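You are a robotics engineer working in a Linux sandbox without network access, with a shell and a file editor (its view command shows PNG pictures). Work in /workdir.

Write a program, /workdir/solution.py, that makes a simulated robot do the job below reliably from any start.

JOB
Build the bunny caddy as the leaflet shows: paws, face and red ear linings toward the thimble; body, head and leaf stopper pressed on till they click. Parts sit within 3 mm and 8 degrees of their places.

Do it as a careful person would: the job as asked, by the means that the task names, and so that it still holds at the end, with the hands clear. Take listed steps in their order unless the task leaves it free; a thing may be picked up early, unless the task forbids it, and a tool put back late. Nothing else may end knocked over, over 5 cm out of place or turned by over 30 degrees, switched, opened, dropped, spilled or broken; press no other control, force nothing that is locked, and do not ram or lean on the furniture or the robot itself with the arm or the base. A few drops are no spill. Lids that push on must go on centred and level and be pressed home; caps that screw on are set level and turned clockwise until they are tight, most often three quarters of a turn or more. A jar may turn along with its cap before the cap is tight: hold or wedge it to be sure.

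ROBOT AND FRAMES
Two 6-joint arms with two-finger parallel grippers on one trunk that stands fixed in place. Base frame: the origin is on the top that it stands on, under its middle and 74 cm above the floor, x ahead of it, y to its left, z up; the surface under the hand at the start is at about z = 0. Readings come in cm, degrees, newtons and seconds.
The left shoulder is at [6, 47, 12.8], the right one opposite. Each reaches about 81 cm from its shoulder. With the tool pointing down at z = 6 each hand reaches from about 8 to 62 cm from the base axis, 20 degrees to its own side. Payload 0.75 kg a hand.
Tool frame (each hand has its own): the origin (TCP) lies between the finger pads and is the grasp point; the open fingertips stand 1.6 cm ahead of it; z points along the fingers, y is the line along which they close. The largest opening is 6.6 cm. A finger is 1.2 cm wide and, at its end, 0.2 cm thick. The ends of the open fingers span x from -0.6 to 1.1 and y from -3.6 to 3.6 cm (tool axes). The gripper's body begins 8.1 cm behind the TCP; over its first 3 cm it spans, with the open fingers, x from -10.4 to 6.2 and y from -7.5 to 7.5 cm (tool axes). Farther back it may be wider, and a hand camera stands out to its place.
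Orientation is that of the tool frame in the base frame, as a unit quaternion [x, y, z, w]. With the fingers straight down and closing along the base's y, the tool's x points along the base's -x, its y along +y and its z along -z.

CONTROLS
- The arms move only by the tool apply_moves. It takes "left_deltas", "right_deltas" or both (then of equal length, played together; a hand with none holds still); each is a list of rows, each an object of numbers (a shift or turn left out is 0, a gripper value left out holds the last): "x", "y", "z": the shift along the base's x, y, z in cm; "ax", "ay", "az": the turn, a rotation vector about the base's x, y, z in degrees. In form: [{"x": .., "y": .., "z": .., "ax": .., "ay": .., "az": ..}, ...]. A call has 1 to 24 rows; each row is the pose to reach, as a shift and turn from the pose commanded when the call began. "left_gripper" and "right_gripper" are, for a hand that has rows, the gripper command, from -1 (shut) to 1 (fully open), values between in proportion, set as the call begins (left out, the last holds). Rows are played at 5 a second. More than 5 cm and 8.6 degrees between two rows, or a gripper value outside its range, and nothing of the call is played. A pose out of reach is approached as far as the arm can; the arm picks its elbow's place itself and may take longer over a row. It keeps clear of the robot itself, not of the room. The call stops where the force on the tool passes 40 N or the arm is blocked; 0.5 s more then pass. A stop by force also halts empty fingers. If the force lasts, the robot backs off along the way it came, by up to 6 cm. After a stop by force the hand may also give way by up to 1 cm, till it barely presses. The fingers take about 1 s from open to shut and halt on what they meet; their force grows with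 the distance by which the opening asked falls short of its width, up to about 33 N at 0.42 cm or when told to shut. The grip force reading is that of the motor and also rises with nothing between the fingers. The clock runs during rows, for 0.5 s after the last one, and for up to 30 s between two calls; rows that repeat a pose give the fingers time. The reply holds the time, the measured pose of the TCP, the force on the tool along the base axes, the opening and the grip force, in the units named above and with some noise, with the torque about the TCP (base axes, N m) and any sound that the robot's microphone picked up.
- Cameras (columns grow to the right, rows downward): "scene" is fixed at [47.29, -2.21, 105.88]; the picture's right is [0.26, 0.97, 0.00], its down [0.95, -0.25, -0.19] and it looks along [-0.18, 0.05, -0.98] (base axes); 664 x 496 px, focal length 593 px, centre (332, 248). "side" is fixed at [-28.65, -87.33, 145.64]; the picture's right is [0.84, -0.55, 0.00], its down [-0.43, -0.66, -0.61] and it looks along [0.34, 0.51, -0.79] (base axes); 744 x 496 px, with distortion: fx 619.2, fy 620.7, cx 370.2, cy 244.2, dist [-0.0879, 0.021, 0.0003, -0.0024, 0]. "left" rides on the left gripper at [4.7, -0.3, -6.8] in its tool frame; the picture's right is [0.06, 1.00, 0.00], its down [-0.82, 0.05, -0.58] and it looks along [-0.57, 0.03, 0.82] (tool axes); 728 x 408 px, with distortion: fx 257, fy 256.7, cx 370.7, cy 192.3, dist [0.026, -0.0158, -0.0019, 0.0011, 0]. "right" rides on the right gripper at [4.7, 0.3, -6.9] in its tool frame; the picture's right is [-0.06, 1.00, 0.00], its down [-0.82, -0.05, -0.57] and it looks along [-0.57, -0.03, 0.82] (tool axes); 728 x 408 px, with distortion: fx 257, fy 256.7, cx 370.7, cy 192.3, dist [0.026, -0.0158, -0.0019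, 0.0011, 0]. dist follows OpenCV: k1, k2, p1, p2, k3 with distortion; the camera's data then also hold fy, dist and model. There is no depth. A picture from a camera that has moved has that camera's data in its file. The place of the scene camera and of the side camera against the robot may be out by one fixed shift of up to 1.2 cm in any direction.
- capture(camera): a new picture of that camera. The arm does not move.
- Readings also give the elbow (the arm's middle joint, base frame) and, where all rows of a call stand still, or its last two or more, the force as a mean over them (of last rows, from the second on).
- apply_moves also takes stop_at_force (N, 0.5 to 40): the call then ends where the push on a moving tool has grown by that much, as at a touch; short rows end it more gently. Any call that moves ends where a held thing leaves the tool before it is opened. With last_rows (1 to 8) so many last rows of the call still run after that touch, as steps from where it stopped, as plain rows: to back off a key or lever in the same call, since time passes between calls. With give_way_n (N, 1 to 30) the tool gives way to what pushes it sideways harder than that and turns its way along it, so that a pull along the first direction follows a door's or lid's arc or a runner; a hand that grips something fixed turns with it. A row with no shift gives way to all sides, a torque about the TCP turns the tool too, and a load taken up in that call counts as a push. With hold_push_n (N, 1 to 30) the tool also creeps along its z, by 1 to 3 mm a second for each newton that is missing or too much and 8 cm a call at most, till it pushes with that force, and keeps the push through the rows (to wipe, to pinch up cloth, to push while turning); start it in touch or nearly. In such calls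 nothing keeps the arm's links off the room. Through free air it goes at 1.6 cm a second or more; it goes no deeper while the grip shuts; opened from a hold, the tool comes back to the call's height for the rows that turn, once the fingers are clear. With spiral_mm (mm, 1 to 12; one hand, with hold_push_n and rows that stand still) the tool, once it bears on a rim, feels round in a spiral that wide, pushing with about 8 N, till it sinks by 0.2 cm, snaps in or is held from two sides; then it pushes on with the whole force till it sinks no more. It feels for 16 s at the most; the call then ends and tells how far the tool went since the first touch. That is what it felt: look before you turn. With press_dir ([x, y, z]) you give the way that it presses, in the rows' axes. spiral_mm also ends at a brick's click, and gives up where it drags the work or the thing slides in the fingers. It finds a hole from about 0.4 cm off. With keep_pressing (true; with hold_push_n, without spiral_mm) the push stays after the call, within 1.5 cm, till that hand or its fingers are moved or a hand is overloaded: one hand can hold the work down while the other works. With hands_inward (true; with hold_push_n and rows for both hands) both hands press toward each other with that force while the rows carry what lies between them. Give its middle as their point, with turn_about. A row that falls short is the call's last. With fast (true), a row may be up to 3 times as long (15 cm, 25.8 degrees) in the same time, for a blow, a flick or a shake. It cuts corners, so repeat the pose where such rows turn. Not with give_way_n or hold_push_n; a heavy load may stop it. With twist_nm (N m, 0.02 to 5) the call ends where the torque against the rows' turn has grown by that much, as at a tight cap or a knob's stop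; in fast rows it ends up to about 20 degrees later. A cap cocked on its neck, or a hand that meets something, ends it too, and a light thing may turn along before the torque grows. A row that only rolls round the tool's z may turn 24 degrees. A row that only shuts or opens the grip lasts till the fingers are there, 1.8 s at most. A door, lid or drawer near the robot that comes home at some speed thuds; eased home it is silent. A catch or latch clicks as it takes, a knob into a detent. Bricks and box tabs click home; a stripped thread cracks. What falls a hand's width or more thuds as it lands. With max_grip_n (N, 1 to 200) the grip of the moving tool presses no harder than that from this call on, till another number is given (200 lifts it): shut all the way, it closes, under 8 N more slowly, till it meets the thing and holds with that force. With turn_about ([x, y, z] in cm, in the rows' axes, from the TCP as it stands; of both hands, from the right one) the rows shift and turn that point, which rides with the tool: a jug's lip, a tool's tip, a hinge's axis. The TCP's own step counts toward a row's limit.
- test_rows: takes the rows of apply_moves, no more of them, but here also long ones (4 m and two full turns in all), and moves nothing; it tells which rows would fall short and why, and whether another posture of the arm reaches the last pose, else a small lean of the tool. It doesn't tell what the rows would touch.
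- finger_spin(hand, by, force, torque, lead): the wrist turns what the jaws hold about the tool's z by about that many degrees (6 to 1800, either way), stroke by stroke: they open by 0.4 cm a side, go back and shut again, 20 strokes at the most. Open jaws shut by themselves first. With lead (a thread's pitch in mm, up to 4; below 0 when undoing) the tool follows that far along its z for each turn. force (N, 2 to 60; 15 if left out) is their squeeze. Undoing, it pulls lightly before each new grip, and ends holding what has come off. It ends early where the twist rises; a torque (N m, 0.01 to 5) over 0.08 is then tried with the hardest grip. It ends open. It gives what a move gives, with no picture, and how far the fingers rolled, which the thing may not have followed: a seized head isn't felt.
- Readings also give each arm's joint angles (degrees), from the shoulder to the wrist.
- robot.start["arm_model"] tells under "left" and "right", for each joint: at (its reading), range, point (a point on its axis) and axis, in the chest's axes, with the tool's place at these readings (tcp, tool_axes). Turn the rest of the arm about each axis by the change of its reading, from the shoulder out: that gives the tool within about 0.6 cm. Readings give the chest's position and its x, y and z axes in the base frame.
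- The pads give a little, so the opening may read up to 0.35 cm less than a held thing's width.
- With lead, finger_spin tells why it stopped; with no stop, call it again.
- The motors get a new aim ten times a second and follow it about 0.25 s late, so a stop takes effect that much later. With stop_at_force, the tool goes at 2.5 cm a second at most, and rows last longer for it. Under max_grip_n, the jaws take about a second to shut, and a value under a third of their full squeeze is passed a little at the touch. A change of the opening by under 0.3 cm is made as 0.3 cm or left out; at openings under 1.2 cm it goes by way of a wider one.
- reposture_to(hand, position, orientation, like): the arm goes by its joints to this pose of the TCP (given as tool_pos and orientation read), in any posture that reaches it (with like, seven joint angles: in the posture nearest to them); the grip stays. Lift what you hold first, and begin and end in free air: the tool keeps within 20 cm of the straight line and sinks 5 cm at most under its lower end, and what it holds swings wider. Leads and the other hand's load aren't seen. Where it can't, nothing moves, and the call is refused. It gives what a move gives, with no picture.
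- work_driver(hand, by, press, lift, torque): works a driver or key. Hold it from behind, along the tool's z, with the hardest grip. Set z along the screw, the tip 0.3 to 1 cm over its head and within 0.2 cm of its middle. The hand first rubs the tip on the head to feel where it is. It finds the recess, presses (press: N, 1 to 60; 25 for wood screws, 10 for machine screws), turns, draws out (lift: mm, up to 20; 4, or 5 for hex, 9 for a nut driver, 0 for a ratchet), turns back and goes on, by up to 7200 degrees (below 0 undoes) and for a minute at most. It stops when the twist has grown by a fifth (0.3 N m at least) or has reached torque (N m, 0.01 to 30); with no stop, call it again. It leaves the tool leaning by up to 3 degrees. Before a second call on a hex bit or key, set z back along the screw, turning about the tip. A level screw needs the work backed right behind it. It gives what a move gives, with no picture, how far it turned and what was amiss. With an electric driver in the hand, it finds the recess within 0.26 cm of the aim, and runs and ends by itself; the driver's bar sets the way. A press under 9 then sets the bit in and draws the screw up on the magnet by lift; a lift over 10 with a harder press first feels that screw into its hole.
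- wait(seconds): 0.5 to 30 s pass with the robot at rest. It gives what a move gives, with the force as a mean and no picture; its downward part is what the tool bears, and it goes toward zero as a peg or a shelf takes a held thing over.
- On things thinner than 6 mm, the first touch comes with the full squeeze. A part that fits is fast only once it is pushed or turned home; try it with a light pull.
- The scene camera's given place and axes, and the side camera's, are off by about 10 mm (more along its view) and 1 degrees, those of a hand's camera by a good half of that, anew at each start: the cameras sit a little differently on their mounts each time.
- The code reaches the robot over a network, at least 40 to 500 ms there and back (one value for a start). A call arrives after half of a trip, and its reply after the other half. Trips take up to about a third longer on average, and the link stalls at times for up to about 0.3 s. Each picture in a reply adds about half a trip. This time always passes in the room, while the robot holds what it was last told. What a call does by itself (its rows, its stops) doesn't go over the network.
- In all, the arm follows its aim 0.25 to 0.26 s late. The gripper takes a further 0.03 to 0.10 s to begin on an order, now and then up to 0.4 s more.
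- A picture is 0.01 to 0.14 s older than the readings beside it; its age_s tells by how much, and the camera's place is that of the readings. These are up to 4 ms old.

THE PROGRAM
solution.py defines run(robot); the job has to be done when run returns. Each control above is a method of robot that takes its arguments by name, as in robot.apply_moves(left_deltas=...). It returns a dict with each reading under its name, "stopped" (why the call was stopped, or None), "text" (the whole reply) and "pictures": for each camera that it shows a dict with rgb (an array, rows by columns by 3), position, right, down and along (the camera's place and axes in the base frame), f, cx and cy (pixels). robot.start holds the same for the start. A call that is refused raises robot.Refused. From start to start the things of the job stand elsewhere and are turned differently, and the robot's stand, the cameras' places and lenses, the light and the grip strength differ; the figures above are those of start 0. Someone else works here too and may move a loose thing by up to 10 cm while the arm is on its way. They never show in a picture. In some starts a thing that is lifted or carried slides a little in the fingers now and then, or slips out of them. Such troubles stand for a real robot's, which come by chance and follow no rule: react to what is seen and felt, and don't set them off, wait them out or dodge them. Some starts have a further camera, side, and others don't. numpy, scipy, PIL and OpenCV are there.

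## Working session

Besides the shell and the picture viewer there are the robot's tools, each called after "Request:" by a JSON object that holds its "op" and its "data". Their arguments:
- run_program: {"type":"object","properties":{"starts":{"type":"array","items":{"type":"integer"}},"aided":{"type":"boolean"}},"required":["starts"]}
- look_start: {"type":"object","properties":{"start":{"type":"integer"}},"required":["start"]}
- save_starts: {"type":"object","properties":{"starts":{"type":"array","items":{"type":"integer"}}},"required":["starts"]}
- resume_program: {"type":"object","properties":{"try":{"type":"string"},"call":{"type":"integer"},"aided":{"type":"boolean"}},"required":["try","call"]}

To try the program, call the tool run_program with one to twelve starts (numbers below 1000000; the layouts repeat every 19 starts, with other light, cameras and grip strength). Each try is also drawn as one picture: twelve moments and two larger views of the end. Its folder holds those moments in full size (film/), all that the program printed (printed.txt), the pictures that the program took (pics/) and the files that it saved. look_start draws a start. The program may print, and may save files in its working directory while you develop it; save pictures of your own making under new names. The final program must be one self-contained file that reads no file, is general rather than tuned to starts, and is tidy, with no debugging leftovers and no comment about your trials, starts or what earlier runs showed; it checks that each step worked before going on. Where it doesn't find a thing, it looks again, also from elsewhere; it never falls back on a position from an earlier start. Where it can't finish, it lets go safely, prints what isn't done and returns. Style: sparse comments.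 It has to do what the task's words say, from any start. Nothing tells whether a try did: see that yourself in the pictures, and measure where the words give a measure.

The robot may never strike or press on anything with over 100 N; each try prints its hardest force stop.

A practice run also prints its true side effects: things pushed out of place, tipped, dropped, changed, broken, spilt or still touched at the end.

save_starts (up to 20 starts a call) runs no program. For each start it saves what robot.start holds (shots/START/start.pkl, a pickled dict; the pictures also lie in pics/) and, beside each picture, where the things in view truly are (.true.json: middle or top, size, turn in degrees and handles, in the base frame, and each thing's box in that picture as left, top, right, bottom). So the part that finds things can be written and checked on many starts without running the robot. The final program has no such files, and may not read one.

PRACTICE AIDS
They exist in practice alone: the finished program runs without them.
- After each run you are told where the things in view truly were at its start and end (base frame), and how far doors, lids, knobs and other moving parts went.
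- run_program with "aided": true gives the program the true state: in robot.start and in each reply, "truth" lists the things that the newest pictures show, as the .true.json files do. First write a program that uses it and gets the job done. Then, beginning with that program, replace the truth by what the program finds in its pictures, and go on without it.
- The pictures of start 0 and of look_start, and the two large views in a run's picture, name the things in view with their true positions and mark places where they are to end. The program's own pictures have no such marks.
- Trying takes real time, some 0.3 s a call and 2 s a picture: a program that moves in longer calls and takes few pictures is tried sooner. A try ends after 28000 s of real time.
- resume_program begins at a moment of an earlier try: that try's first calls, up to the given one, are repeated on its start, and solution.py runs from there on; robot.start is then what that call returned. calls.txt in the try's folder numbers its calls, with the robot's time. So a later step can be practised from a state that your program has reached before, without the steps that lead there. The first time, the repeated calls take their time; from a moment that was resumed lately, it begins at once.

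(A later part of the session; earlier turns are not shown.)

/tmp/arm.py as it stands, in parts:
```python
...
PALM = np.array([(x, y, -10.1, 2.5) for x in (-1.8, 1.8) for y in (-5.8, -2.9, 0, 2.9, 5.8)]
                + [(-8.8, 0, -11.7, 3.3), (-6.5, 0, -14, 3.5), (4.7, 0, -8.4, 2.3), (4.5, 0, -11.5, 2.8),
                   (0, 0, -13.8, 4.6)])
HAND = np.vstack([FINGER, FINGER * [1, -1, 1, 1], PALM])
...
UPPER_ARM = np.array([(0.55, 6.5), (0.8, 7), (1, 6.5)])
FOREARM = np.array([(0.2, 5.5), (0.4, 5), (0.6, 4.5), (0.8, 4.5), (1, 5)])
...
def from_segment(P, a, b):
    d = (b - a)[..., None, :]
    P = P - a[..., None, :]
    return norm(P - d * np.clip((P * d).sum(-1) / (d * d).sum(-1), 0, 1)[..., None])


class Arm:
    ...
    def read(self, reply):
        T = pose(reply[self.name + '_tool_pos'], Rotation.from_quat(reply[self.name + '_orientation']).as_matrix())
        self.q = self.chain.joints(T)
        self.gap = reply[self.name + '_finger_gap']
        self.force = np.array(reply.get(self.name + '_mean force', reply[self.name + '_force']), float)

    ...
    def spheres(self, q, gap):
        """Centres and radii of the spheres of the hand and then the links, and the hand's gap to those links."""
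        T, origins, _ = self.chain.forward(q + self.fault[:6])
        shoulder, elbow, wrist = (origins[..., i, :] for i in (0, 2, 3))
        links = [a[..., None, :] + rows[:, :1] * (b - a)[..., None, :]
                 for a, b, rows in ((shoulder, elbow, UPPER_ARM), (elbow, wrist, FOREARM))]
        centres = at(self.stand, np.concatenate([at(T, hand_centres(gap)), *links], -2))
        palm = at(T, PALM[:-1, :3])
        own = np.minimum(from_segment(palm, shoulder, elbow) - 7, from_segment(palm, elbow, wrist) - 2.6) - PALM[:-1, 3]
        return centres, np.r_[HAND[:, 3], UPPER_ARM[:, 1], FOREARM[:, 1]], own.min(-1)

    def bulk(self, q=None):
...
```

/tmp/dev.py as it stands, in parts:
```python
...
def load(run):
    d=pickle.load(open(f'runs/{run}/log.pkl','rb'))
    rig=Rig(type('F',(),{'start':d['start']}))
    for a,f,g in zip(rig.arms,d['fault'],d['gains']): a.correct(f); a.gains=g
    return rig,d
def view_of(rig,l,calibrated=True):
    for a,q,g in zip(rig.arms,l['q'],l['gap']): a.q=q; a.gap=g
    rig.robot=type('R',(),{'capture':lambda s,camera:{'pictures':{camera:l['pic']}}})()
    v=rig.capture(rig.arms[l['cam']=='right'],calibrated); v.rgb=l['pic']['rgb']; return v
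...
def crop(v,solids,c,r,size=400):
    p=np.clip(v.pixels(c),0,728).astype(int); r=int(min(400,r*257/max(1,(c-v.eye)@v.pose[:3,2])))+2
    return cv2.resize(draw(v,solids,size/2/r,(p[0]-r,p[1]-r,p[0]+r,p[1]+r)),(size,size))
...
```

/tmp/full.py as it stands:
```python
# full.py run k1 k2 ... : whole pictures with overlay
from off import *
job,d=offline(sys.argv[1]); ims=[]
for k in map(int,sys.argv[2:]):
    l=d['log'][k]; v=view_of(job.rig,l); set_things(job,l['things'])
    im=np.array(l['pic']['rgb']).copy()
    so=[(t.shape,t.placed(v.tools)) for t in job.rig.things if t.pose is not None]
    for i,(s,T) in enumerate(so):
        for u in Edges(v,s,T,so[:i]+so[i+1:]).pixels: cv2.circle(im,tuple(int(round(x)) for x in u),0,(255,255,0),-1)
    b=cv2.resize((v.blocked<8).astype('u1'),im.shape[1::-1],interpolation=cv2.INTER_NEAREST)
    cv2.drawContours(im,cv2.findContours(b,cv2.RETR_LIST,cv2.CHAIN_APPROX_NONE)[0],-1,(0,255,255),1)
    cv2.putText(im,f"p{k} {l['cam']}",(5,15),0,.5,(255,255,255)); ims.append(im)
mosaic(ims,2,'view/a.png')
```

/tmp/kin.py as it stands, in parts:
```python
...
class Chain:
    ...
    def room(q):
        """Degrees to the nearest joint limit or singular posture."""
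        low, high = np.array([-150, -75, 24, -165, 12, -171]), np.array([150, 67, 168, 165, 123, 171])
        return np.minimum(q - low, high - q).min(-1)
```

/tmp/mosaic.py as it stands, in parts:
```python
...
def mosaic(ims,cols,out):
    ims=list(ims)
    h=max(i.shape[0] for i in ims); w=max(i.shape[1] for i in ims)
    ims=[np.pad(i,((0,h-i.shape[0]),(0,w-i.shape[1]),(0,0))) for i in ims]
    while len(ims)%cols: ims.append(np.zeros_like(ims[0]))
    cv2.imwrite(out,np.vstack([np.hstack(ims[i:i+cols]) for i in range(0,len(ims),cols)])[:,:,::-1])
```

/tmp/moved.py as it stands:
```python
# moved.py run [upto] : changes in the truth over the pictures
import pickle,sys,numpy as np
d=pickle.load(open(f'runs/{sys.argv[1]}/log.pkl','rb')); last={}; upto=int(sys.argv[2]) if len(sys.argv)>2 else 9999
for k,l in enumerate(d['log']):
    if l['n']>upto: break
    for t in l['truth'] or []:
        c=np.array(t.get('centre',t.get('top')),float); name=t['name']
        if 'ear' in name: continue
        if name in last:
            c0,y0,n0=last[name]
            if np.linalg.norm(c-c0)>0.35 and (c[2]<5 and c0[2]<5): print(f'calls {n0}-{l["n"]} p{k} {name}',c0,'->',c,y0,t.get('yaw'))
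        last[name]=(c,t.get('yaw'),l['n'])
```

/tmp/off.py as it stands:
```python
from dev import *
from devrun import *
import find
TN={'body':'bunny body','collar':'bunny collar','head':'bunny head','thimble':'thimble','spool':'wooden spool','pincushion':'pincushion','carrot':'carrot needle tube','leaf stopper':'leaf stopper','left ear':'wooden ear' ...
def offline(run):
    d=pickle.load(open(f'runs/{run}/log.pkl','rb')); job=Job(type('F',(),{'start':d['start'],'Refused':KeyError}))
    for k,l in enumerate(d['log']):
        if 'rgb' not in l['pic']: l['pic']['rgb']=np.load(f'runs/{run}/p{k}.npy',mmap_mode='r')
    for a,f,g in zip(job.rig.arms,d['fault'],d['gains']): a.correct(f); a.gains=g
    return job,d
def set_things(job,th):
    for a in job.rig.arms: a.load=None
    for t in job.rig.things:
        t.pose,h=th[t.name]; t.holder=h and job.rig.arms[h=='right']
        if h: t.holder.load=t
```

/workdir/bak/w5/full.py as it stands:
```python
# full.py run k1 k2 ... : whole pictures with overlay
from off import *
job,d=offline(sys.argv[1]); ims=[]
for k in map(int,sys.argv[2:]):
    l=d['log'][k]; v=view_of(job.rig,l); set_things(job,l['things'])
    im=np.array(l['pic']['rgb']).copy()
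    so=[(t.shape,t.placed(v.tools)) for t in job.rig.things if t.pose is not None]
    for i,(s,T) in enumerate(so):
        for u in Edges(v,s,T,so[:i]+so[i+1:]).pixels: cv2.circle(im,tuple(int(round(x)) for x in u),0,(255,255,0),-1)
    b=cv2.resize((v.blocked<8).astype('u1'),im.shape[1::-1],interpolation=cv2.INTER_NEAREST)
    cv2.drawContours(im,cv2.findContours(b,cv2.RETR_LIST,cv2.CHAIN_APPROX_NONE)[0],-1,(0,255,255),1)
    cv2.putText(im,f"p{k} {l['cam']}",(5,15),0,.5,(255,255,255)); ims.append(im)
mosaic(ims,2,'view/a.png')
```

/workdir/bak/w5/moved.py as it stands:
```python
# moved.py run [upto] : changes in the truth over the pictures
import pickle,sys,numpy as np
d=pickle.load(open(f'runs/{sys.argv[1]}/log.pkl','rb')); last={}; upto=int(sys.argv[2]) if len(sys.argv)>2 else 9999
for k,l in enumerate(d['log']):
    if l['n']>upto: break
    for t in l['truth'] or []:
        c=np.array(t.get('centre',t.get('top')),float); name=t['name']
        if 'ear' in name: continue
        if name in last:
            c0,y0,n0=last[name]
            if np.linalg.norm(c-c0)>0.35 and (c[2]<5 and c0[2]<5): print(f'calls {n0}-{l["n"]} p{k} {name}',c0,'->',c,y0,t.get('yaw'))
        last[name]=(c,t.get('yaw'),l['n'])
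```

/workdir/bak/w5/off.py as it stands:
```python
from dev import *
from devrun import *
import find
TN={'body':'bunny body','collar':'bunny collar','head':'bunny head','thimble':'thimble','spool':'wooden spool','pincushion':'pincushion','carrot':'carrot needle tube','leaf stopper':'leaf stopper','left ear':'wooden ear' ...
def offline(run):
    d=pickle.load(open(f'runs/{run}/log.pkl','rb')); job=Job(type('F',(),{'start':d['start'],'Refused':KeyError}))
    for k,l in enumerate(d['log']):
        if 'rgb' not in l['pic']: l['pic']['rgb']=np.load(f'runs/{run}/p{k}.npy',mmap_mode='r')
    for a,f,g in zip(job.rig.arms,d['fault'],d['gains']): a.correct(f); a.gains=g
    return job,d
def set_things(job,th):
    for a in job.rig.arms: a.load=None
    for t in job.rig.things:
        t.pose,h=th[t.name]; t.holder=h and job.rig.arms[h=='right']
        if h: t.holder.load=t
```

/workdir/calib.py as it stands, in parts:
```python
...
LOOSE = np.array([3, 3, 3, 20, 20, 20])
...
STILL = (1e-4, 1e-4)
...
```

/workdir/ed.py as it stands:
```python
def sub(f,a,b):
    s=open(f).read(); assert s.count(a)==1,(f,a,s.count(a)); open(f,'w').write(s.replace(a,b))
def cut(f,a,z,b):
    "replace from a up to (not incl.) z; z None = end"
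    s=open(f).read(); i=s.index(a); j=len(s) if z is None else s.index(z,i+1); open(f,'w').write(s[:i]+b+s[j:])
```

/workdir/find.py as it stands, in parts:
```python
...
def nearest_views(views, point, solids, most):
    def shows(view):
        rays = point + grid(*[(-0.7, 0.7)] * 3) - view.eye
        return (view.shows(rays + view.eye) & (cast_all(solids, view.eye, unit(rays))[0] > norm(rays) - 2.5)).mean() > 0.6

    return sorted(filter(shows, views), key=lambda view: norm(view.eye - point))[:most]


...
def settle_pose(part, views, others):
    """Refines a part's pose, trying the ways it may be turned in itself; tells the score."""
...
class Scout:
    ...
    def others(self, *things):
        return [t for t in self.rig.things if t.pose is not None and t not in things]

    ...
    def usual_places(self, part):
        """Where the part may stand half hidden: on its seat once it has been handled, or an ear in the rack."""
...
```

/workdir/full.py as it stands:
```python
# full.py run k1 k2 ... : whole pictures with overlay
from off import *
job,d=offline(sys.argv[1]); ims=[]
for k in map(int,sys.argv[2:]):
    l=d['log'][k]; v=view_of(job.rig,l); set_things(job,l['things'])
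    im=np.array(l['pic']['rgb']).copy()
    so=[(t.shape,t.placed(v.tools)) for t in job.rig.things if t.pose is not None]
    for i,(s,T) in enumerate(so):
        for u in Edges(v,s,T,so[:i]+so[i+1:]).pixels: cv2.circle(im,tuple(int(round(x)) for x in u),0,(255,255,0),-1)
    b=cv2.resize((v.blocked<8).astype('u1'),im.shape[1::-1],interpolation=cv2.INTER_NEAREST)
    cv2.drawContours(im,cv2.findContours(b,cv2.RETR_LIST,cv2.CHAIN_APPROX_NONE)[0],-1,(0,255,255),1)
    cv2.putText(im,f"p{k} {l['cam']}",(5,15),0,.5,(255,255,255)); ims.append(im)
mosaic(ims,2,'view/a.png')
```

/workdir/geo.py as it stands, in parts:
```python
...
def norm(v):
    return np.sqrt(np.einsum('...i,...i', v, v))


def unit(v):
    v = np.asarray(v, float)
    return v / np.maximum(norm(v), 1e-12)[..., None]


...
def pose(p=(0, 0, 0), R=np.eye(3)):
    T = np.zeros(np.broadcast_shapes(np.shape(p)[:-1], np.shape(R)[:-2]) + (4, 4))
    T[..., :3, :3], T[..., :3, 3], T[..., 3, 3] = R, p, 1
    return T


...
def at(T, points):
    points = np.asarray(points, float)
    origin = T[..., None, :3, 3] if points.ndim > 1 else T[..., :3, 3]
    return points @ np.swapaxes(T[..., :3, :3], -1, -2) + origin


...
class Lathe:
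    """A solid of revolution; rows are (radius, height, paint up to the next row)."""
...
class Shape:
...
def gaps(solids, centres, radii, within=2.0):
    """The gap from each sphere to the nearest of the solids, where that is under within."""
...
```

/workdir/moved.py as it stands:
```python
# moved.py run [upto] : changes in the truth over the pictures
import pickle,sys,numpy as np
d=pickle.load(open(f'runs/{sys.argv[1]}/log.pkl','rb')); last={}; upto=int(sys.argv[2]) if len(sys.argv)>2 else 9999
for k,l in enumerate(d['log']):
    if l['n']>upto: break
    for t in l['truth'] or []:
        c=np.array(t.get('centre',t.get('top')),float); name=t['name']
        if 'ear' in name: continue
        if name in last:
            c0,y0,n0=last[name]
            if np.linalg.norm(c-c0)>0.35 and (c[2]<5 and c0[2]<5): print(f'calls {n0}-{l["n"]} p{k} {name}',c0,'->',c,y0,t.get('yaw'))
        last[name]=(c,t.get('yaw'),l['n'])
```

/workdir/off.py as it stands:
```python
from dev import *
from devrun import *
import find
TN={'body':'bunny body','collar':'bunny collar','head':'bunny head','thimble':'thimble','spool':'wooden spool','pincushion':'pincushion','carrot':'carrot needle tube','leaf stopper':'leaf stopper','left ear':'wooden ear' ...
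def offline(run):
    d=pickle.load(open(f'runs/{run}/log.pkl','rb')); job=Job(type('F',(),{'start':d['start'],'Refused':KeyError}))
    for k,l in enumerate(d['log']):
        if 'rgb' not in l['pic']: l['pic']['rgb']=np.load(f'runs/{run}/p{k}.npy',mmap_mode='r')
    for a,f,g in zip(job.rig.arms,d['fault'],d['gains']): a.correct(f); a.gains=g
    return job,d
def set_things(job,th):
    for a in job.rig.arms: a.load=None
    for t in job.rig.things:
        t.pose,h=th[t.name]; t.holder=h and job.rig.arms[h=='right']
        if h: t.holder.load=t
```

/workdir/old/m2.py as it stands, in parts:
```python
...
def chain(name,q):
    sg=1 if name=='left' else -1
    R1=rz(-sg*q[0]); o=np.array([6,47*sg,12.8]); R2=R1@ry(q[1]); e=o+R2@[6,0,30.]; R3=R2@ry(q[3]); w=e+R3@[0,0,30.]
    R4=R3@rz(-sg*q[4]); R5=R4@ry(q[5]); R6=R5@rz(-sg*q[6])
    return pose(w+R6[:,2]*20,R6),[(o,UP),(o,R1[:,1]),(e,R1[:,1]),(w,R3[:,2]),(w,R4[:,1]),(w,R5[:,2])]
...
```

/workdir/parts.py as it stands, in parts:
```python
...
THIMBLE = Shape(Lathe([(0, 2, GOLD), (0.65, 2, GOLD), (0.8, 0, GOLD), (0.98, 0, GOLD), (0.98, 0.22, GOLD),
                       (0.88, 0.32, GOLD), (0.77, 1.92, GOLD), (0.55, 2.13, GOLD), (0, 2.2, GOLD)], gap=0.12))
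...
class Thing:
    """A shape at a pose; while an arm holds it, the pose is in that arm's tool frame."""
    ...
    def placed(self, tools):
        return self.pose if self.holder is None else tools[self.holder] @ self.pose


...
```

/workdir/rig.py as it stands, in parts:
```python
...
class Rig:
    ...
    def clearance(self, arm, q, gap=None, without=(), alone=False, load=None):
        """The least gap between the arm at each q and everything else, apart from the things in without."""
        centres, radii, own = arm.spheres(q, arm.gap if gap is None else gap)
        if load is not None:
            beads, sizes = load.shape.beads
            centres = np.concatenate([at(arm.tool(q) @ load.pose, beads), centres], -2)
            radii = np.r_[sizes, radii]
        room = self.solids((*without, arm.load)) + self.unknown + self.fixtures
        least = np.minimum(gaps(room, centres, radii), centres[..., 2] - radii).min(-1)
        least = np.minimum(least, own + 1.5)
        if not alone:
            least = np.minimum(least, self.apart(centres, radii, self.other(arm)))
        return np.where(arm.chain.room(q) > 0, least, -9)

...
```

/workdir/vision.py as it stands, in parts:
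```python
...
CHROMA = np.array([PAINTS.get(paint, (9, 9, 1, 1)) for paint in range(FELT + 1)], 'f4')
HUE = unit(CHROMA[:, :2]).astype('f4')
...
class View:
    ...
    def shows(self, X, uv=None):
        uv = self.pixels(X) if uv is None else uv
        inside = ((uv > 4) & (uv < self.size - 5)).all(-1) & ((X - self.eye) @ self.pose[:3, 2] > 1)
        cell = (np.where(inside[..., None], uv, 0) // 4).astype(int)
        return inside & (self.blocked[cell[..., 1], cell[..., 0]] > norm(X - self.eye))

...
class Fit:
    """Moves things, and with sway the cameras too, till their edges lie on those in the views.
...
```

View /workdir/view/a.png

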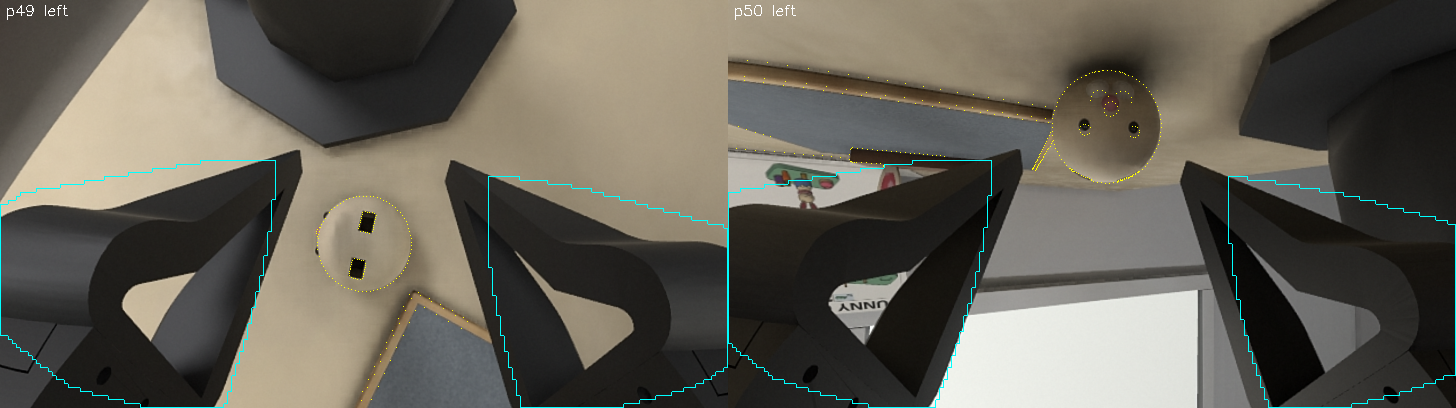

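```bash
cd /workdir && python3 - <<'E'
from off import *
job,d=offline('019_start16'); arm=job.rig.arms[0]
print(d['start']['arm_model']['left']['range'])
for c in d['calls']:
    if c['n'] in(235,238,241,246,249):
        arm.read(c['r']); cen,rad,own=arm.spheres(arm.q,6.5)
        g=gaps(job.rig.fixtures,cen,rad,9); print(c['n'],arm.q,'own',own,'fix',g.min(),g.argmin(),len(g),cen[g.argmin()],c['a']['left_deltas'][-1],[l for l in c['r']['text'].split('\n') if not l.startswith(('left_','right_','clock','chest'))])
print(arm.chain.shoulder,arm.chain.crank,arm.chain.upper,arm.chain.fore,arm.chain.hand)
E
python3 - <<'E'
import cv2,numpy as np
ims=[cv2.imread(f'/workdir/runs/019_start16/film/{n}') for n in('09_511s.png','10_634s.png')]
print(ims[0].shape); cv2.imwrite('/workdir/view/a.png',np.hstack(ims))
E
```

```text
[[-175.0, 175.0], [-104.0, 70.0], [0.0, 0.0], [2.0, 178.0], [-175.0, 175.0], [-105.0, 126.0], [-175.0, 175.0]]
235 [-108.83   -2.55  147.64   37.37   76.44 -149.06] own 1.680192124225698 fix 1.865543072771955 28 85 [ 6.5  35.85 11.33] {'x': -1.0043228051849216, 'y': 0.8415672734667581, 'z': -2.193558603359053, 'ax': -20.56291559859885, 'ay': 0.9885953369994089, 'az': 8.654207294276352} ["left joints allow a turn about the tool's z of: [140.0, 0.0]"]
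238 [-107.95   -3.03  149.28   38.04   73.53 -149.41] own 1.8590400753215661 fix 1.4747318539842549 28 85 [ 6.96 36.27 10.69] {'x': 0.7869752318981789, 'y': 0.6326699542112095, 'z': -1.2059147357436721, 'ax': -2.569029575545135, 'ay': 2.4567677753621004, 'az': -0.589687013740699} ["left hand out of reach, approached as far as the arm can: row 3 (row 3: the arm would meet the robot's body; short by 0.8 cm and 1.0 degrees)", "left joints allow a turn about the tool's z of: [0.0, 0.0]"]
241 [-107.96   -3.07  149.4    38.18   73.55 -149.68] own 1.8519645597547392 fix 1.4322951324445696 28 85 [ 6.99 36.31 10.67] {'x': 0.25789233687363655, 'y': 0.24045956521874245, 'z': -0.33674812360676043, 'ax': -0.04096142177951399, 'ay': 0.45060166680484043, 'az': 0.0710292369455483} ["left hand out of reach, approached as far as the arm can: row 1 (row 1: the arm would meet the robot's body; short by 0.5 cm and 0.0 degrees)", "left joints allow a turn about the tool's z of: [0.0, 0.0]"]
246 [-107.88   -3.18  149.47   38.23   73.55 -149.62] own 1.8531677649940494 fix 1.4063260709961731 28 85 [ 7.03 36.34 10.69] {'x': 2.1063025952997503, 'y': 0.9413027729528096, 'z': -2.3555505481931966, 'ax': -0.6845084639529198, 'ay': 1.321743335119457, 'az': -0.3177493869854613} ["left hand out of reach, approached as far as the arm can: row 1 (row 1: the arm would meet the robot's body; short by 0.6 cm and 0.0 degrees)", "left joints allow a turn about the tool's z of: [0.0, 0.0]"]
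249 [-107.87   -3.21  149.51   38.24   73.54 -149.62] own 1.8537613194399274 fix 1.387394066299067 28 85 [ 7.04 36.36 10.69] {'x': 1.6457455626482371, 'y': 1.0868565029427302, 'z': -1.9143571141152496, 'ax': 1.9311062151077218, 'ay': 0.6625368754271707, 'az': 0.4774688122926077} ["left hand out of reach, approached as far as the arm can: row 1 (row 1: the arm would meet the robot's body; short by 2.7 cm and 2.0 degrees)", "left joints allow a turn about the tool's z of: [0.0, 0.0]"]
[ 6.  47.  12.8] 11.214838117215171 30.589633865085734 30.002701545027577 19.981166132135527
(400, 640, 3)
```

View /workdir/view/a.png

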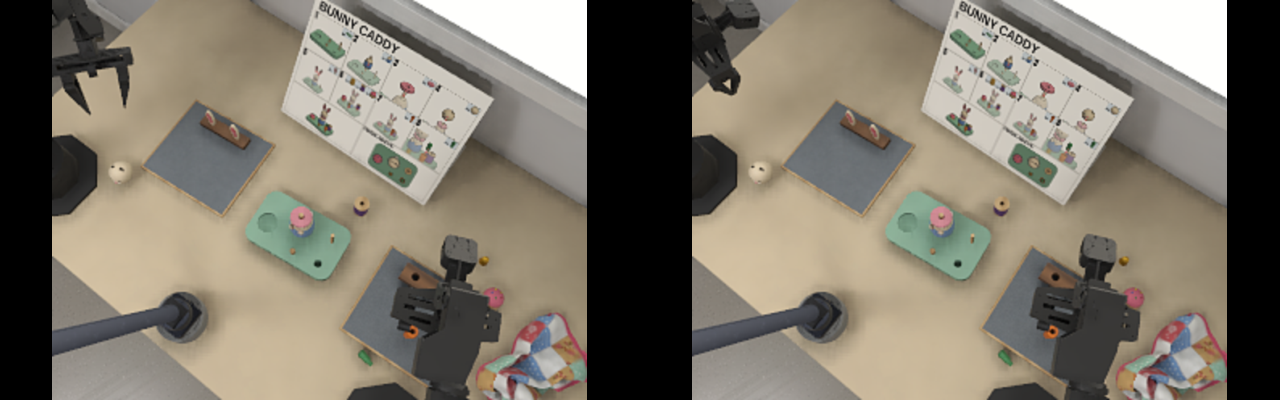

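```bash
cd /workdir && cat > t25.py <<'E'
from off import *
import re
for run in sorted(glob.glob('runs/'+sys.argv[1]+'*')):
    try: job,d=offline(run[5:])
    except Exception: continue
    last=None; lo=[9,9,9]
    for c in d['calls']:
        if c['k']!='apply_moves': continue
        arm=job.rig.arms['right_deltas' in c['a']]; arm.read(c['r']); t=[l for l in c['r']['text'].split('\n') if 'out of reach' in l]
        cen,rad,own=arm.spheres(arm.q,arm.gap); g=[gaps([f],cen,rad,9) for f in job.rig.fixtures]; g=[g[0],np.minimum(g[1],g[2])]
        if t:
            if last is None or c['n']-last>15: print(run[5:],c['n'],arm.name,arm.q.round(),f'own {own:.1f} pole {g[0].min():.1f}@{g[0].argmin()} ped {g[1].min():.1f}@{g[1].argmin()} z {cen[g[1].argmin()][2]:.0f}',re.findall(r'\((.*)\)',t[0])[0][:90])
            last=c['n']
        else: lo=np.minimum(lo,[own,g[0].min(),g[1].min()])
    print(run[5:],'least ok',lo) if min(lo)<1.5 else 0
E
python3 t25.py '01[789]' | cut -c1-220
```

```text
017_start0 least ok [-0.13  1.48  2.07]
017_start2 least ok [-0.84  2.81  2.15]
017_start3 least ok [-0.14  1.81  2.41]
017_start4 least ok [-0.78  0.7   2.34]
017_start5 least ok [-0.33  0.82  2.14]
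017_start6 least ok [0.09 1.98 2.21]
018_start10 least ok [0.17 0.02 2.22]
018_start11 least ok [0.13 0.43 2.4 ]
018_start12 least ok [0.22 0.97 2.39]
018_start13 least ok [1.07 0.83 2.5 ]
018_start14 least ok [ 0.4  -0.05  1.3 ]
018_start15 268 right [ 76.  34.  13. -18. 106. 123.] own 1.2 pole 9.0@0 ped 3.3@77 z 25 row 12: the arm is stretched; short by 1.2 cm and 0.0 degrees
018_start15 least ok [-0.19 -0.56  1.96]
018_start7 least ok [0.12 1.31 2.17]
018_start8 least ok [0.29 2.4  2.47]
018_start9 least ok [0.12 1.27 2.11]
019_start16 8 left [-75.  50.  19.  15. 108. 133.] own 0.5 pole 8.4@72 ped 2.3@77 z 21 row 5: the arm is stretched; short by 0.3 cm and 4.0 degrees
019_start16 238 left [-108.   -3.  149.   38.   74. -149.] own 1.9 pole 9.0@0 ped 1.4@28 z 11 row 3: the arm would meet the robot's body; short by 0.8 cm and 1.0 degrees
019_start16 273 left [-46. -20. 146.   1.  68.  50.] own 2.7 pole 9.0@0 ped 2.6@67 z 17 row 12: the arm would meet the robot's body; short by 0.3 cm and 10.0 degrees
019_start16 318 left [-106.   -7.  149.   35.   74.   32.] own 2.1 pole 9.0@0 ped 1.4@61 z 11 row 4: the arm would meet the robot's body; short by 0.2 cm and 5.0 degrees
019_start16 358 left [-104.   -6.  146.   30.   77.   21.] own 2.7 pole 9.0@0 ped 2.2@61 z 11 row 8: the arm would meet the robot's body; short by 0.2 cm and 5.0 degrees
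019_start16 398 left [-108.   -6.  149.   37.   73.   33.] own 2.1 pole 9.0@0 ped 1.6@61 z 11 row 13: the arm would meet the robot's body; short by 0.5 cm and 2.0 degrees
019_start16 least ok [0.52 2.03 1.4 ]
019_start17 least ok [-0.91  0.85  2.02]
019_start18 least ok [-0.21 -0.04  2.23]
019_start19 560 right [ 59.  35.  16.  16.  78. -59.] own 2.7 pole 9.0@0 ped 3.1@77 z 24 row 20: the arm is stretched; short by 0.8 cm and 3.0 degrees
019_start19 least ok [0.06 1.89 0.41]
019_start21 553 left [-82.  70.  11.  53. 102.  27.] own 2.2 pole 4.9@81 ped 2.8@77 z 15 row 1: joint 2 at its end (1 is at the shoulder); short by 0.4 cm and 0.0 degrees
019_start21 least ok [-0.02  0.83  2.14]
019_start22 least ok [-0.05  2.11  2.02]
019_start27 721 right [ 80.  48.  15. -12.  35. -49.] own 2.7 pole 6.2@83 ped 2.5@77 z 22 row 15: the arm is stretched; short by 1.2 cm and 3.0 degrees
019_start27 least ok [-0.02  0.32  2.32]
019_start31 least ok [0.03 1.74 2.17]
019_start32 least ok [0.41 2.49 1.99]
```

```bash
cd /workdir && python3 - <<'E'
from ed import *
sub('arm.py','''        own = np.minimum(from_segment(palm, shoulder, elbow) - 7, from_segment(palm, elbow, wrist) - 2.6) - PALM[:-1, 3]
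        return centres, np.r_[HAND[:, 3], UPPER_ARM[:, 1], FOREARM[:, 1]], own.min(-1)
''','''        to_links = np.minimum(from_segment(palm, shoulder, elbow) - 5.5, from_segment(palm, elbow, wrist) - 1.1)
        to_stand = from_segment(centres[..., :len(HAND), :], shoulder * [1, 1, 0], shoulder) - 9.3
        own = np.minimum((to_links - PALM[:-1, 3]).min(-1), (to_stand - HAND[:, 3]).min(-1))
        return centres, np.r_[HAND[:, 3], UPPER_ARM[:, 1], FOREARM[:, 1]], own
''')
sub('arm.py',"and the hand's gap to those links.","and the hand's leeway to its own arm.")
sub('rig.py','''        least = np.minimum(gaps(room, centres, radii), centres[..., 2] - radii).min(-1)
        least = np.minimum(least, own + 1.5)
''','''        least = np.minimum(np.minimum(gaps(room, centres, radii), centres[..., 2] - radii).min(-1), own)
''')
sub('rig.py','np.where(arm.chain.room(q) > 0, least, -9)','np.where(arm.chain.room(q) > min(0, arm.chain.room(arm.q) - 0.5), least, -9)')
sub('kin.py','[-150, -75, 24, -165','[-150, -75, 31, -165')
E
cat > t26.py <<'E'
from off import *
import find
job,d=offline('019_start17'); rig=job.rig; sc=job.scout
L=[l for l in d['log'] if l['tag']==''][1:26]; views=[view_of(rig,dict(l)) for l in L]
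set_things(job,pickle.load(open('runs/019_start17/ck.pkl','rb'))['ck']['survey']['things'])
p=sc.parts[4]; ims=[]; so=[(t.shape,t.pose) for t in sc.others(p)]
for T in [p.pose]+sc.usual_places(p):
    p.pose=T; seen=nearest_views(views,at(T,p.shape.middle),so,4); r=settle_pose(p,seen,sc.others(p)); f=Fit({p:LOOSE/100},seen,sc.others(p),(2,),STILL); print(r,at(p.pose,p.shape.middle),p.pose[:3,1],f.count[p])
    for v in (seen*4)[:4]: ims.append(crop(v,[(p.shape,p.pose)],at(T,p.shape.middle),6,330))
for k,k2 in((96,96),(101,101)):
    set_things(job,d['log'][k2]['things'])
    for l in d['log'][k-2:k]: ims.append(crop(view_of(rig,l),[(p.shape,p.pose)],at(p.pose,p.shape.middle),6,330))
mosaic(ims,4,'view/a.png')
E
python3 t26.py
```

```text
0.5690584460255784 [ 25.39 -37.38   0.25] [0.07 0.1  0.99] 138.81316889373807
0.3363737608737607 [37.91 36.99  4.32] [1.   0.08 0.  ] 361.91869909192434Traceback (most recent call last):
  File "/workdir/t26.py", line 12, in <module>
    for l in d['log'][k-2:k]: ims.append(crop(view_of(rig,l),[(p.shape,p.pose)],at(p.pose,p.shape.middle),6,330))
                                                                                ~~^^^^^^^^^^^^^^^^^^^^^^^
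  File "/workdir/geo.py", line 76, in at
    origin = T[..., None, :3, 3] if points.ndim > 1 else T[..., :3, 3]
                                                         ~^^^^^^^^^^^^
TypeError: 'NoneType' object is not subscriptable
```

View /workdir/view/a.png

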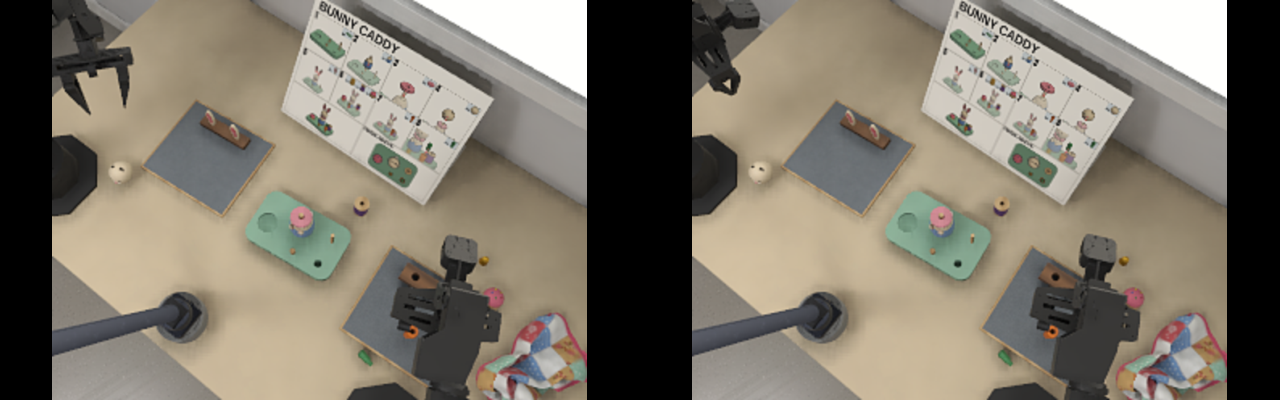

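```bash
cd /workdir && sed -i '/^for k,k2/,/^    for l in d/d' t26.py && python3 t26.py
```

```text
0.5690584460255784 [ 25.39 -37.38   0.25] [0.07 0.1  0.99] 138.81316889373807
0.3363737608737607 [37.91 36.99  4.32] [1.   0.08 0.  ] 361.91869909192434
```

View /workdir/view/a.png

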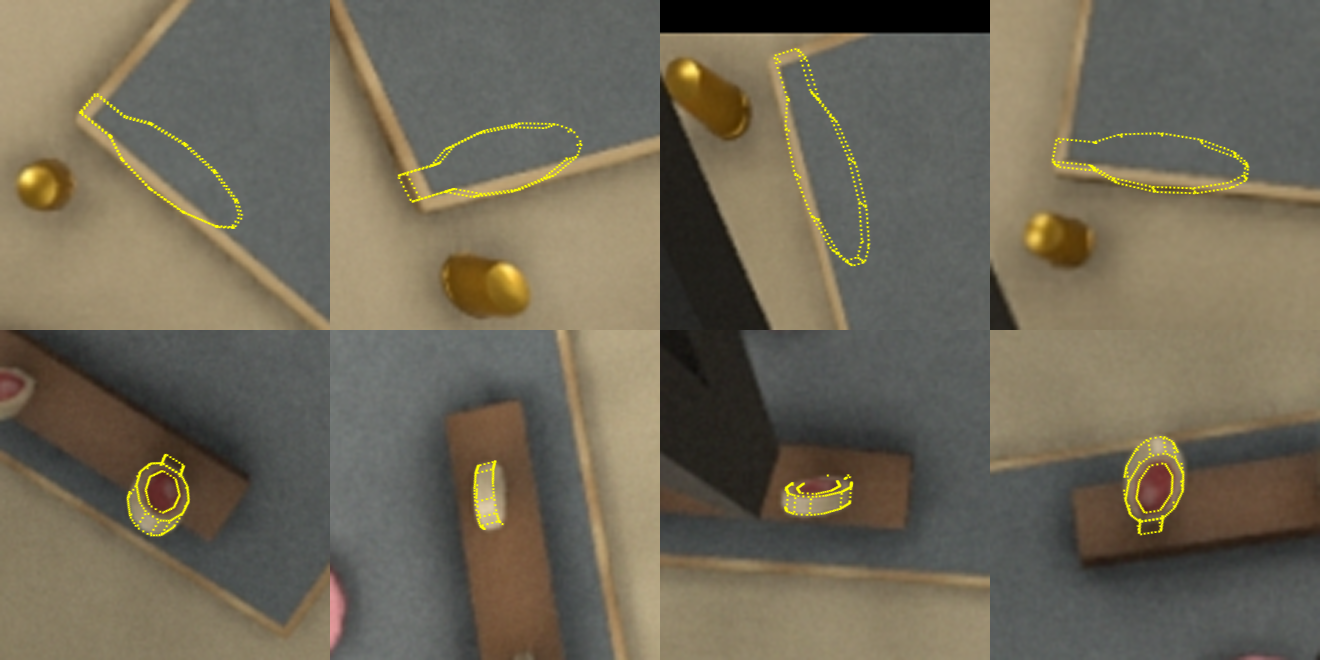

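```bash
cd /workdir && grep -v servo runs/019_start21/dev.txt | awk '$1>=520 && $1<=552 || $1>=800 && $1<=850' | cut -c1-215 | head -32; cat > t27.py <<'E'
from off import *
ims=[]
for run,name,ks,k2,r in eval(sys.argv[1]):
    job,d=offline(run); rig=job.rig; set_things(job,d['log'][k2]['things'] if k2 else d['things']); p=[t for t in rig.things if t.name==name][0]
    for k in ks:
        v=view_of(rig,d['log'][k]); so=[(t.shape,t.placed(v.tools)) for t in rig.things if t.pose is not None]
        ims.append(crop(v,so,at(p.placed(v.tools),p.shape.middle),r,330))
mosaic(ims,min(len(ims),5),'view/a.png')
E
python3 t27.py "[('019_start21','left ear',range(149,154),140,5),('019_start22','thimble',(98,99,107,108,128),130,2.5)]"
```

```text
 528 p102   sink mouth 4.9 -> 0.05 rot [ 2.2 -2.5 -1.1] h/side/Fz 582/0/3 531/11/2 528/13/1 531/6/1 498/7/2 499/7/1 491/8/2 469/3/2 441/5/2 412/3/2 350/8/2 311/21/2 263/52/2 217/68/2 166/97/2 133/111/2 72/140/2 32/1
 545 p107 FOUND base [31.29 -0.79 -0.  ]
 545 p107   measure 2 [0.48] n [588] d [0. 0. 0. 0. 0. 0.] BASE MOVED
 552 p109 inspect TROUBLE no free way for the left arm
 552 p109 insert TROUBLE no free way for the left arm
 552 p109 advance TROUBLE no free way for the left arm
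 810 p149   measure 4 [0.81 0.71] n [304 505] d [-0.05  0.02  0.04  0.06  0.28  0.1 ] 
 810 p149 inspect body (array([0.  , 0.04, 0.29, 1.46]), True) True ([33.5, -1.7, 6.5], -110.0, 0)
 810 p149   measure 4 [0.73 0.71 0.81] n [180 511 306] d [-0.01  0.08  0.17  1.23 -0.4  -0.01] 
 810 p149 inspect collar (array([0.08, 0.17, 1.35, 0.  ]), True) False ([33.0, -1.4, 9.0], -152.0, 0)
 810 p149   measure 4 [0.58 0.71 0.81] n [405 509 306] d [ 0.1  -0.05  0.08 -1.61 -3.01 -3.17] 
 810 p149 inspect head (array([0.11, 0.08, 3.43, 3.09]), True) True ([33.0, -1.5, 11.8], -112.0, 1)
 810 p149   measure 4 [0.36 0.71 0.6 ] n [718 509 373] d [-0.26  0.16  0.14  6.87  3.75 -0.47] 
 810 p149 inspect right ear (array([0.3 , 0.15, 7.94, 1.83]), True) False ([32.5, -3.4, 16.2], -112.0, 19)
 810 p149   measure 4 [0.36 0.71 0.58] n [664 511 363] d [-0.54  0.05  0.06 -0.13 12.12  2.15] 
 828 p153   measure 4 [0.21 0.73 0.6 ] n [627 318 378] d [0. 0. 0. 0. 0. 0.] 
 828 p153 inspect left ear False False LOST
 828 p153   measure 4 [0.49 0.71] n [201 501] d [ 0.   -0.12  0.06 -2.58 -2.9   0.  ] 
 828 p153 inspect thimble (array([0.09, 0.06, 3.88, 0.  ]), True) False ([26.9, -0.8, 3.4], -172.0, 0)
 828 p153   measure 4 [0.56 0.72] n [342 503] d [ 0.11 -0.1  -0.01 -0.61 -0.49 -0.  ] 
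 828 p153 inspect spool (array([ 0.16, -0.01,  0.78,  0.  ]), True) False ([31.1, -8.7, 4.4], 71.0, 0)
 828 p153   measure 4 [0.7  0.71] n [228 503] d [ 0.04 -0.01  0.03 -0.34  1.42 -0.  ] 
 828 p153 inspect pincushion (array([0.04, 0.03, 1.46, 0.  ]), True) False ([32.5, 6.3, 3.6], -99.0, 0)
 828 p153   measure 4 [0.64 0.72] n [181 498] d [ 0.01  0.04  0.07  0.37  0.61 -0.  ] 
 828 p153 inspect carrot (array([0.06, 0.07, 0.71, 0.  ]), True) False ([25.6, -6.6, 3.9], 162.0, 0)
 828 p153   measure 4 [0.62 0.72 0.64] n [271 502 181] d [ 0.04 -0.03 -0.04 -1.32 -1.35  0.01] 
 828 p153 inspect leaf stopper (array([ 0.04, -0.03,  1.99,  0.  ]), True) True ([25.6, -6.6, 7.9], 175.0, 0)
 828 p153 [review] t 1996 cpu 102
 848 p158   close look left ear [33.9  0.4 16.1] 2
 848 p158 FOUND left ear [33.9  0.4 16. ] tilt 20 ([34.0, 0.3, 16.1], -111.0, 21)
 848 p158 [left ear] t 2042 cpu 105
```

View /workdir/view/a.png

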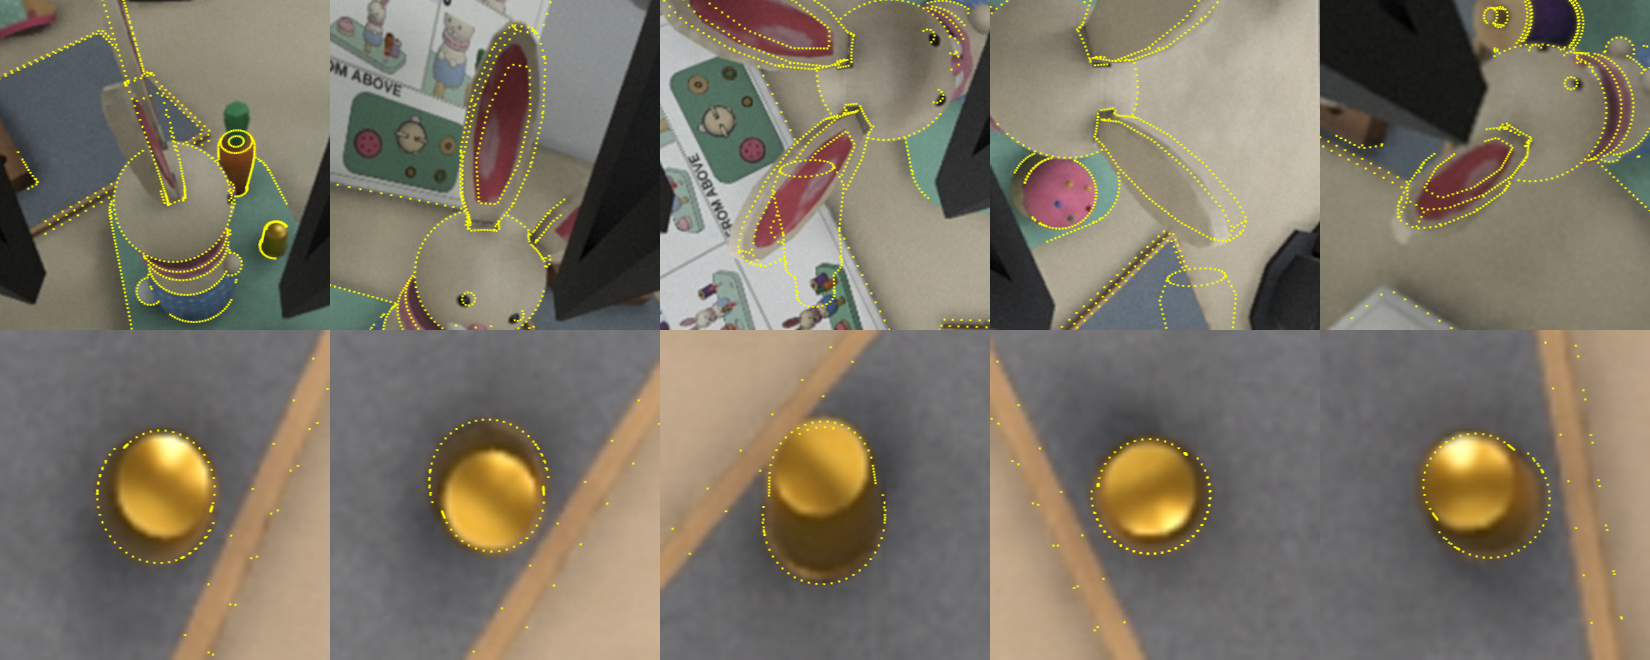

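```bash
cd /workdir && cat > t28.py <<'E'
from off import *
import vision,parts
S=[]
for run in sorted(glob.glob('runs/01[89]*')):
    if run.endswith(('18_start13','16')): continue
    job,d=offline(run[5:]); rig=job.rig; p=job.parts[5]; n=0
    for k,l in enumerate(d['log'][14:-1],14):
        nx=d['log'][min(k+2,len(d['log'])-1)]['things'] if l['tag'] else pickle.load(open(run+'/ck.pkl','rb'))['ck']['survey']['things']
        if l['tag'] not in('','left ear'): continue
        set_things(job,nx)
        if p.pose is None: continue
        v=view_of(rig,dict(l)); c=at(p.placed(v.tools),p.shape.middle)
        if v.shows(c[None])[0] and norm(v.eye-c)<33 and (p.holder is None)==(l['things']['thimble'][1] is None):
            S.append((v,p.placed(v.tools),[Thing('',t.shape,t.placed(v.tools)) for t in job.scout.others(p)],run[5:],k)); n+=1
            if n>7: break
def variant(flank,top):
    return Shape(Lathe([(0, 2, GOLD), (0.65, 2, GOLD), (0.8, 0, flank), (0.98, 0, flank), (0.98, 0.22, flank),(0.88, 0.32, flank), (0.77, 1.92, top), (0.55, 2.13, top), (0, 2.2, top)], gap=0.12))
def test(name,shape):
    r=[]
    for v,T,oth,_,_ in S:
        t=Thing('',shape,T); f=Fit({t:LOOSE/6},[v],oth,(5,3,2),STILL); r.append(f.score[t] if f.count[t]>15 else np.nan)
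    r=np.array(r); print(name,np.nanpercentile(r,[5,15,30,50,80]),len(r)); return r
test('old',THIMBLE)
for c in((0.28,-1.0,0.25,0.09),(0.26,-0.85,0.25,0.09),(0.25,-0.75,0.22,0.08),(0.25,-0.7,0.18,0.08)):
    vision.CHROMA[ORANGE]=c; vision.HUE[ORANGE]=unit(c[:2]); test(f'{c} two',variant(ORANGE,GOLD)); test(f'{c} one',variant(ORANGE,ORANGE))
E
time python3 t28.py
```

```text
old [0.16 0.26 0.34 0.44 0.56] 79
(0.28, -1.0, 0.25, 0.09) two [0.21 0.28 0.38 0.43 0.56] 79
(0.28, -1.0, 0.25, 0.09) one [0.16 0.26 0.34 0.44 0.56] 79
(0.26, -0.85, 0.25, 0.09) two [0.22 0.29 0.39 0.46 0.57] 79
(0.26, -0.85, 0.25, 0.09) one [0.2  0.27 0.37 0.46 0.55] 79
(0.25, -0.75, 0.22, 0.08) two [0.22 0.28 0.37 0.43 0.53] 79
(0.25, -0.75, 0.22, 0.08) one [0.18 0.25 0.34 0.42 0.52] 79
(0.25, -0.7, 0.18, 0.08) two [0.21 0.27 0.35 0.39 0.49] 79
(0.25, -0.7, 0.18, 0.08) one [0.17 0.22 0.3  0.37 0.48] 79
real	0m13.912s
user	0m21.315s
sys	0m0.584s
```

```bash
cd /workdir && grep -v servo runs/019_start27/dev.txt | awk '$1>=440 && $1<=475 || $1>=640 && $1<=672' | cut -c1-200; python3 - <<'E'
import pickle,numpy as np
d=pickle.load(open('runs/019_start27/log.pkl','rb')); last=None
for k,l in enumerate(d['log']):
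    for t in l['truth'] or []:
        if 'quilt' in t['name']:
            c=np.array(t['centre'])
            if last is None or np.linalg.norm(c-last)>.3: print(k,l['n'],t if last is None else c)
            last=c
E
python3 moved.py 019_start27 | tail -12 | cut -c1-120; python3 full.py 019_start27 83 84 113 114
```

```text
 448 p81    sink mouth 1.25 -> -0.08 rot [-0.4 -0.1  0.1] h/side/Fz 194/11/5 165/9/4 165/6/1 159/4/5 117/21/5 113/17/8 109/9/10 89/7/5 43/14/-4 25/15/-4 25/15/1 -6/15/0 -6/8/1 -8/6/10 -8/8/10 []
 453 p83    measure 2 [0.69 0.74 0.68] n [226 288 174] d [ 0.02  0.01  0.05 -4.57  1.91  3.56] 
 453 p83  inspect left ear (array([0.01, 0.05, 4.96, 3.84]), True) False ([28.8, 10.8, 16.1], -98.0, 19)
 453 p83  [left ear] t 1073 cpu 99
 463 p85    confirm 2 0.17 [ 0.1  -0.41 -0.35 -0.    0.    0.  ] at [ 35.2 -31.5   1.5] tilt 0 ([27.2, -29.5, 1.9], -35.0, 0)
 475 p85  pick TROUBLE the fingers did not close on the thimble
 475 p85  advance TROUBLE the fingers did not close on the thimble
 647 p113   measure 4 [0.64 0.66] n [755 444] d [ 0.   -0.12  0.06 -0.09 -0.05 -0.  ] 
 647 p113 inspect spool (array([0.05, 0.06, 0.1 , 0.  ]), True) False ([27.1, 0.4, 4.4], 1.0, 0)
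 647 p113 [spool] t 1481 cpu 112
 654 p115   confirm 2 0.46 [-0.06 -0.05 -0.08 -0.04  0.01  0.  ] at [ 23.9 -36.4   2.1] tilt 0 ([24.7, -36.4, 2.0], 25.0, 0)
 659 p115 pick pincushion True right seat score -3.5 tilts 45 45 h 1.5 cost 0.54 w 4.4 gap 0.22
 664 p116   regard 1 False 0.01 n 36 d [0. 0. 0. 0. 0. 0.]
 672 p118   regard 3 False 0.02 n 365 d [0. 0. 0. 0. 0. 0.]
0 4 {'name': 'doll quilt', 'centre': [29.1, -48.2, 1.9], 'corners': [[21.9, -52.5, 0.7], [37.5, -59.7, 0.1], [42.9, -46.8, 0.1], [22.2, -40.3, 0.7]], 'top_z': 7.0, 'own_corners': [[26.7, -52.5, 0.1], [20.2, -47.1, 0.1], [42.3, -48.2, 0.1], [37.5, -59.7, 0.1]], 'lies_open': 0.26}
114 654 [ 25.5 -44.6   1.7]
115 664 [27.6 17.8  3.5]
118 679 [27.5 17.8  3.1]
121 691 [ 24.6 -41.2  16.6]
124 701 [27.9 17.8  3.4]
127 715 [27.7 17.8  2.8]
130 726 [ 13.7 -32.5   8.7]
133 756 [ 18.8 -34.9   1.7]
calls 91-102 p30 bunny body [23.  53.4  2. ] -> [12.8 11.8  4.8] 104.0 61.0
calls 102-120 p31 bunny body [12.8 11.8  4.8] -> [12.5 11.4  2. ] 61.0 58.0
calls 453-458 p83 thimble [ 35.8 -31.2   1.9] -> [ 27.2 -29.5   1.9] -34.0 -35.0
calls 601-626 p107 caddy base [26.5  8.9  3.7] -> [26.4  8.1  3.7] -97.0 -101.0
calls 601-626 p107 thimble [22.2  8.1  3.4] -> [22.   7.6  3.4] -160.0 -164.0
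calls 651-654 p114 doll quilt [ 29.1 -48.2   1.9] -> [ 25.5 -44.6   1.7] None None
calls 654-664 p115 pincushion [ 24.7 -36.4   2. ] -> [ 38.7 -21.8   2.7] 25.0 -133.0
calls 654-664 p115 doll quilt [ 25.5 -44.6   1.7] -> [27.6 17.8  3.5] None None
calls 672-679 p118 doll quilt [27.6 17.8  3.5] -> [27.5 17.8  3.1] None None
calls 709-715 p127 doll quilt [27.6 17.8  3.3] -> [27.7 17.8  2.8] None None
```

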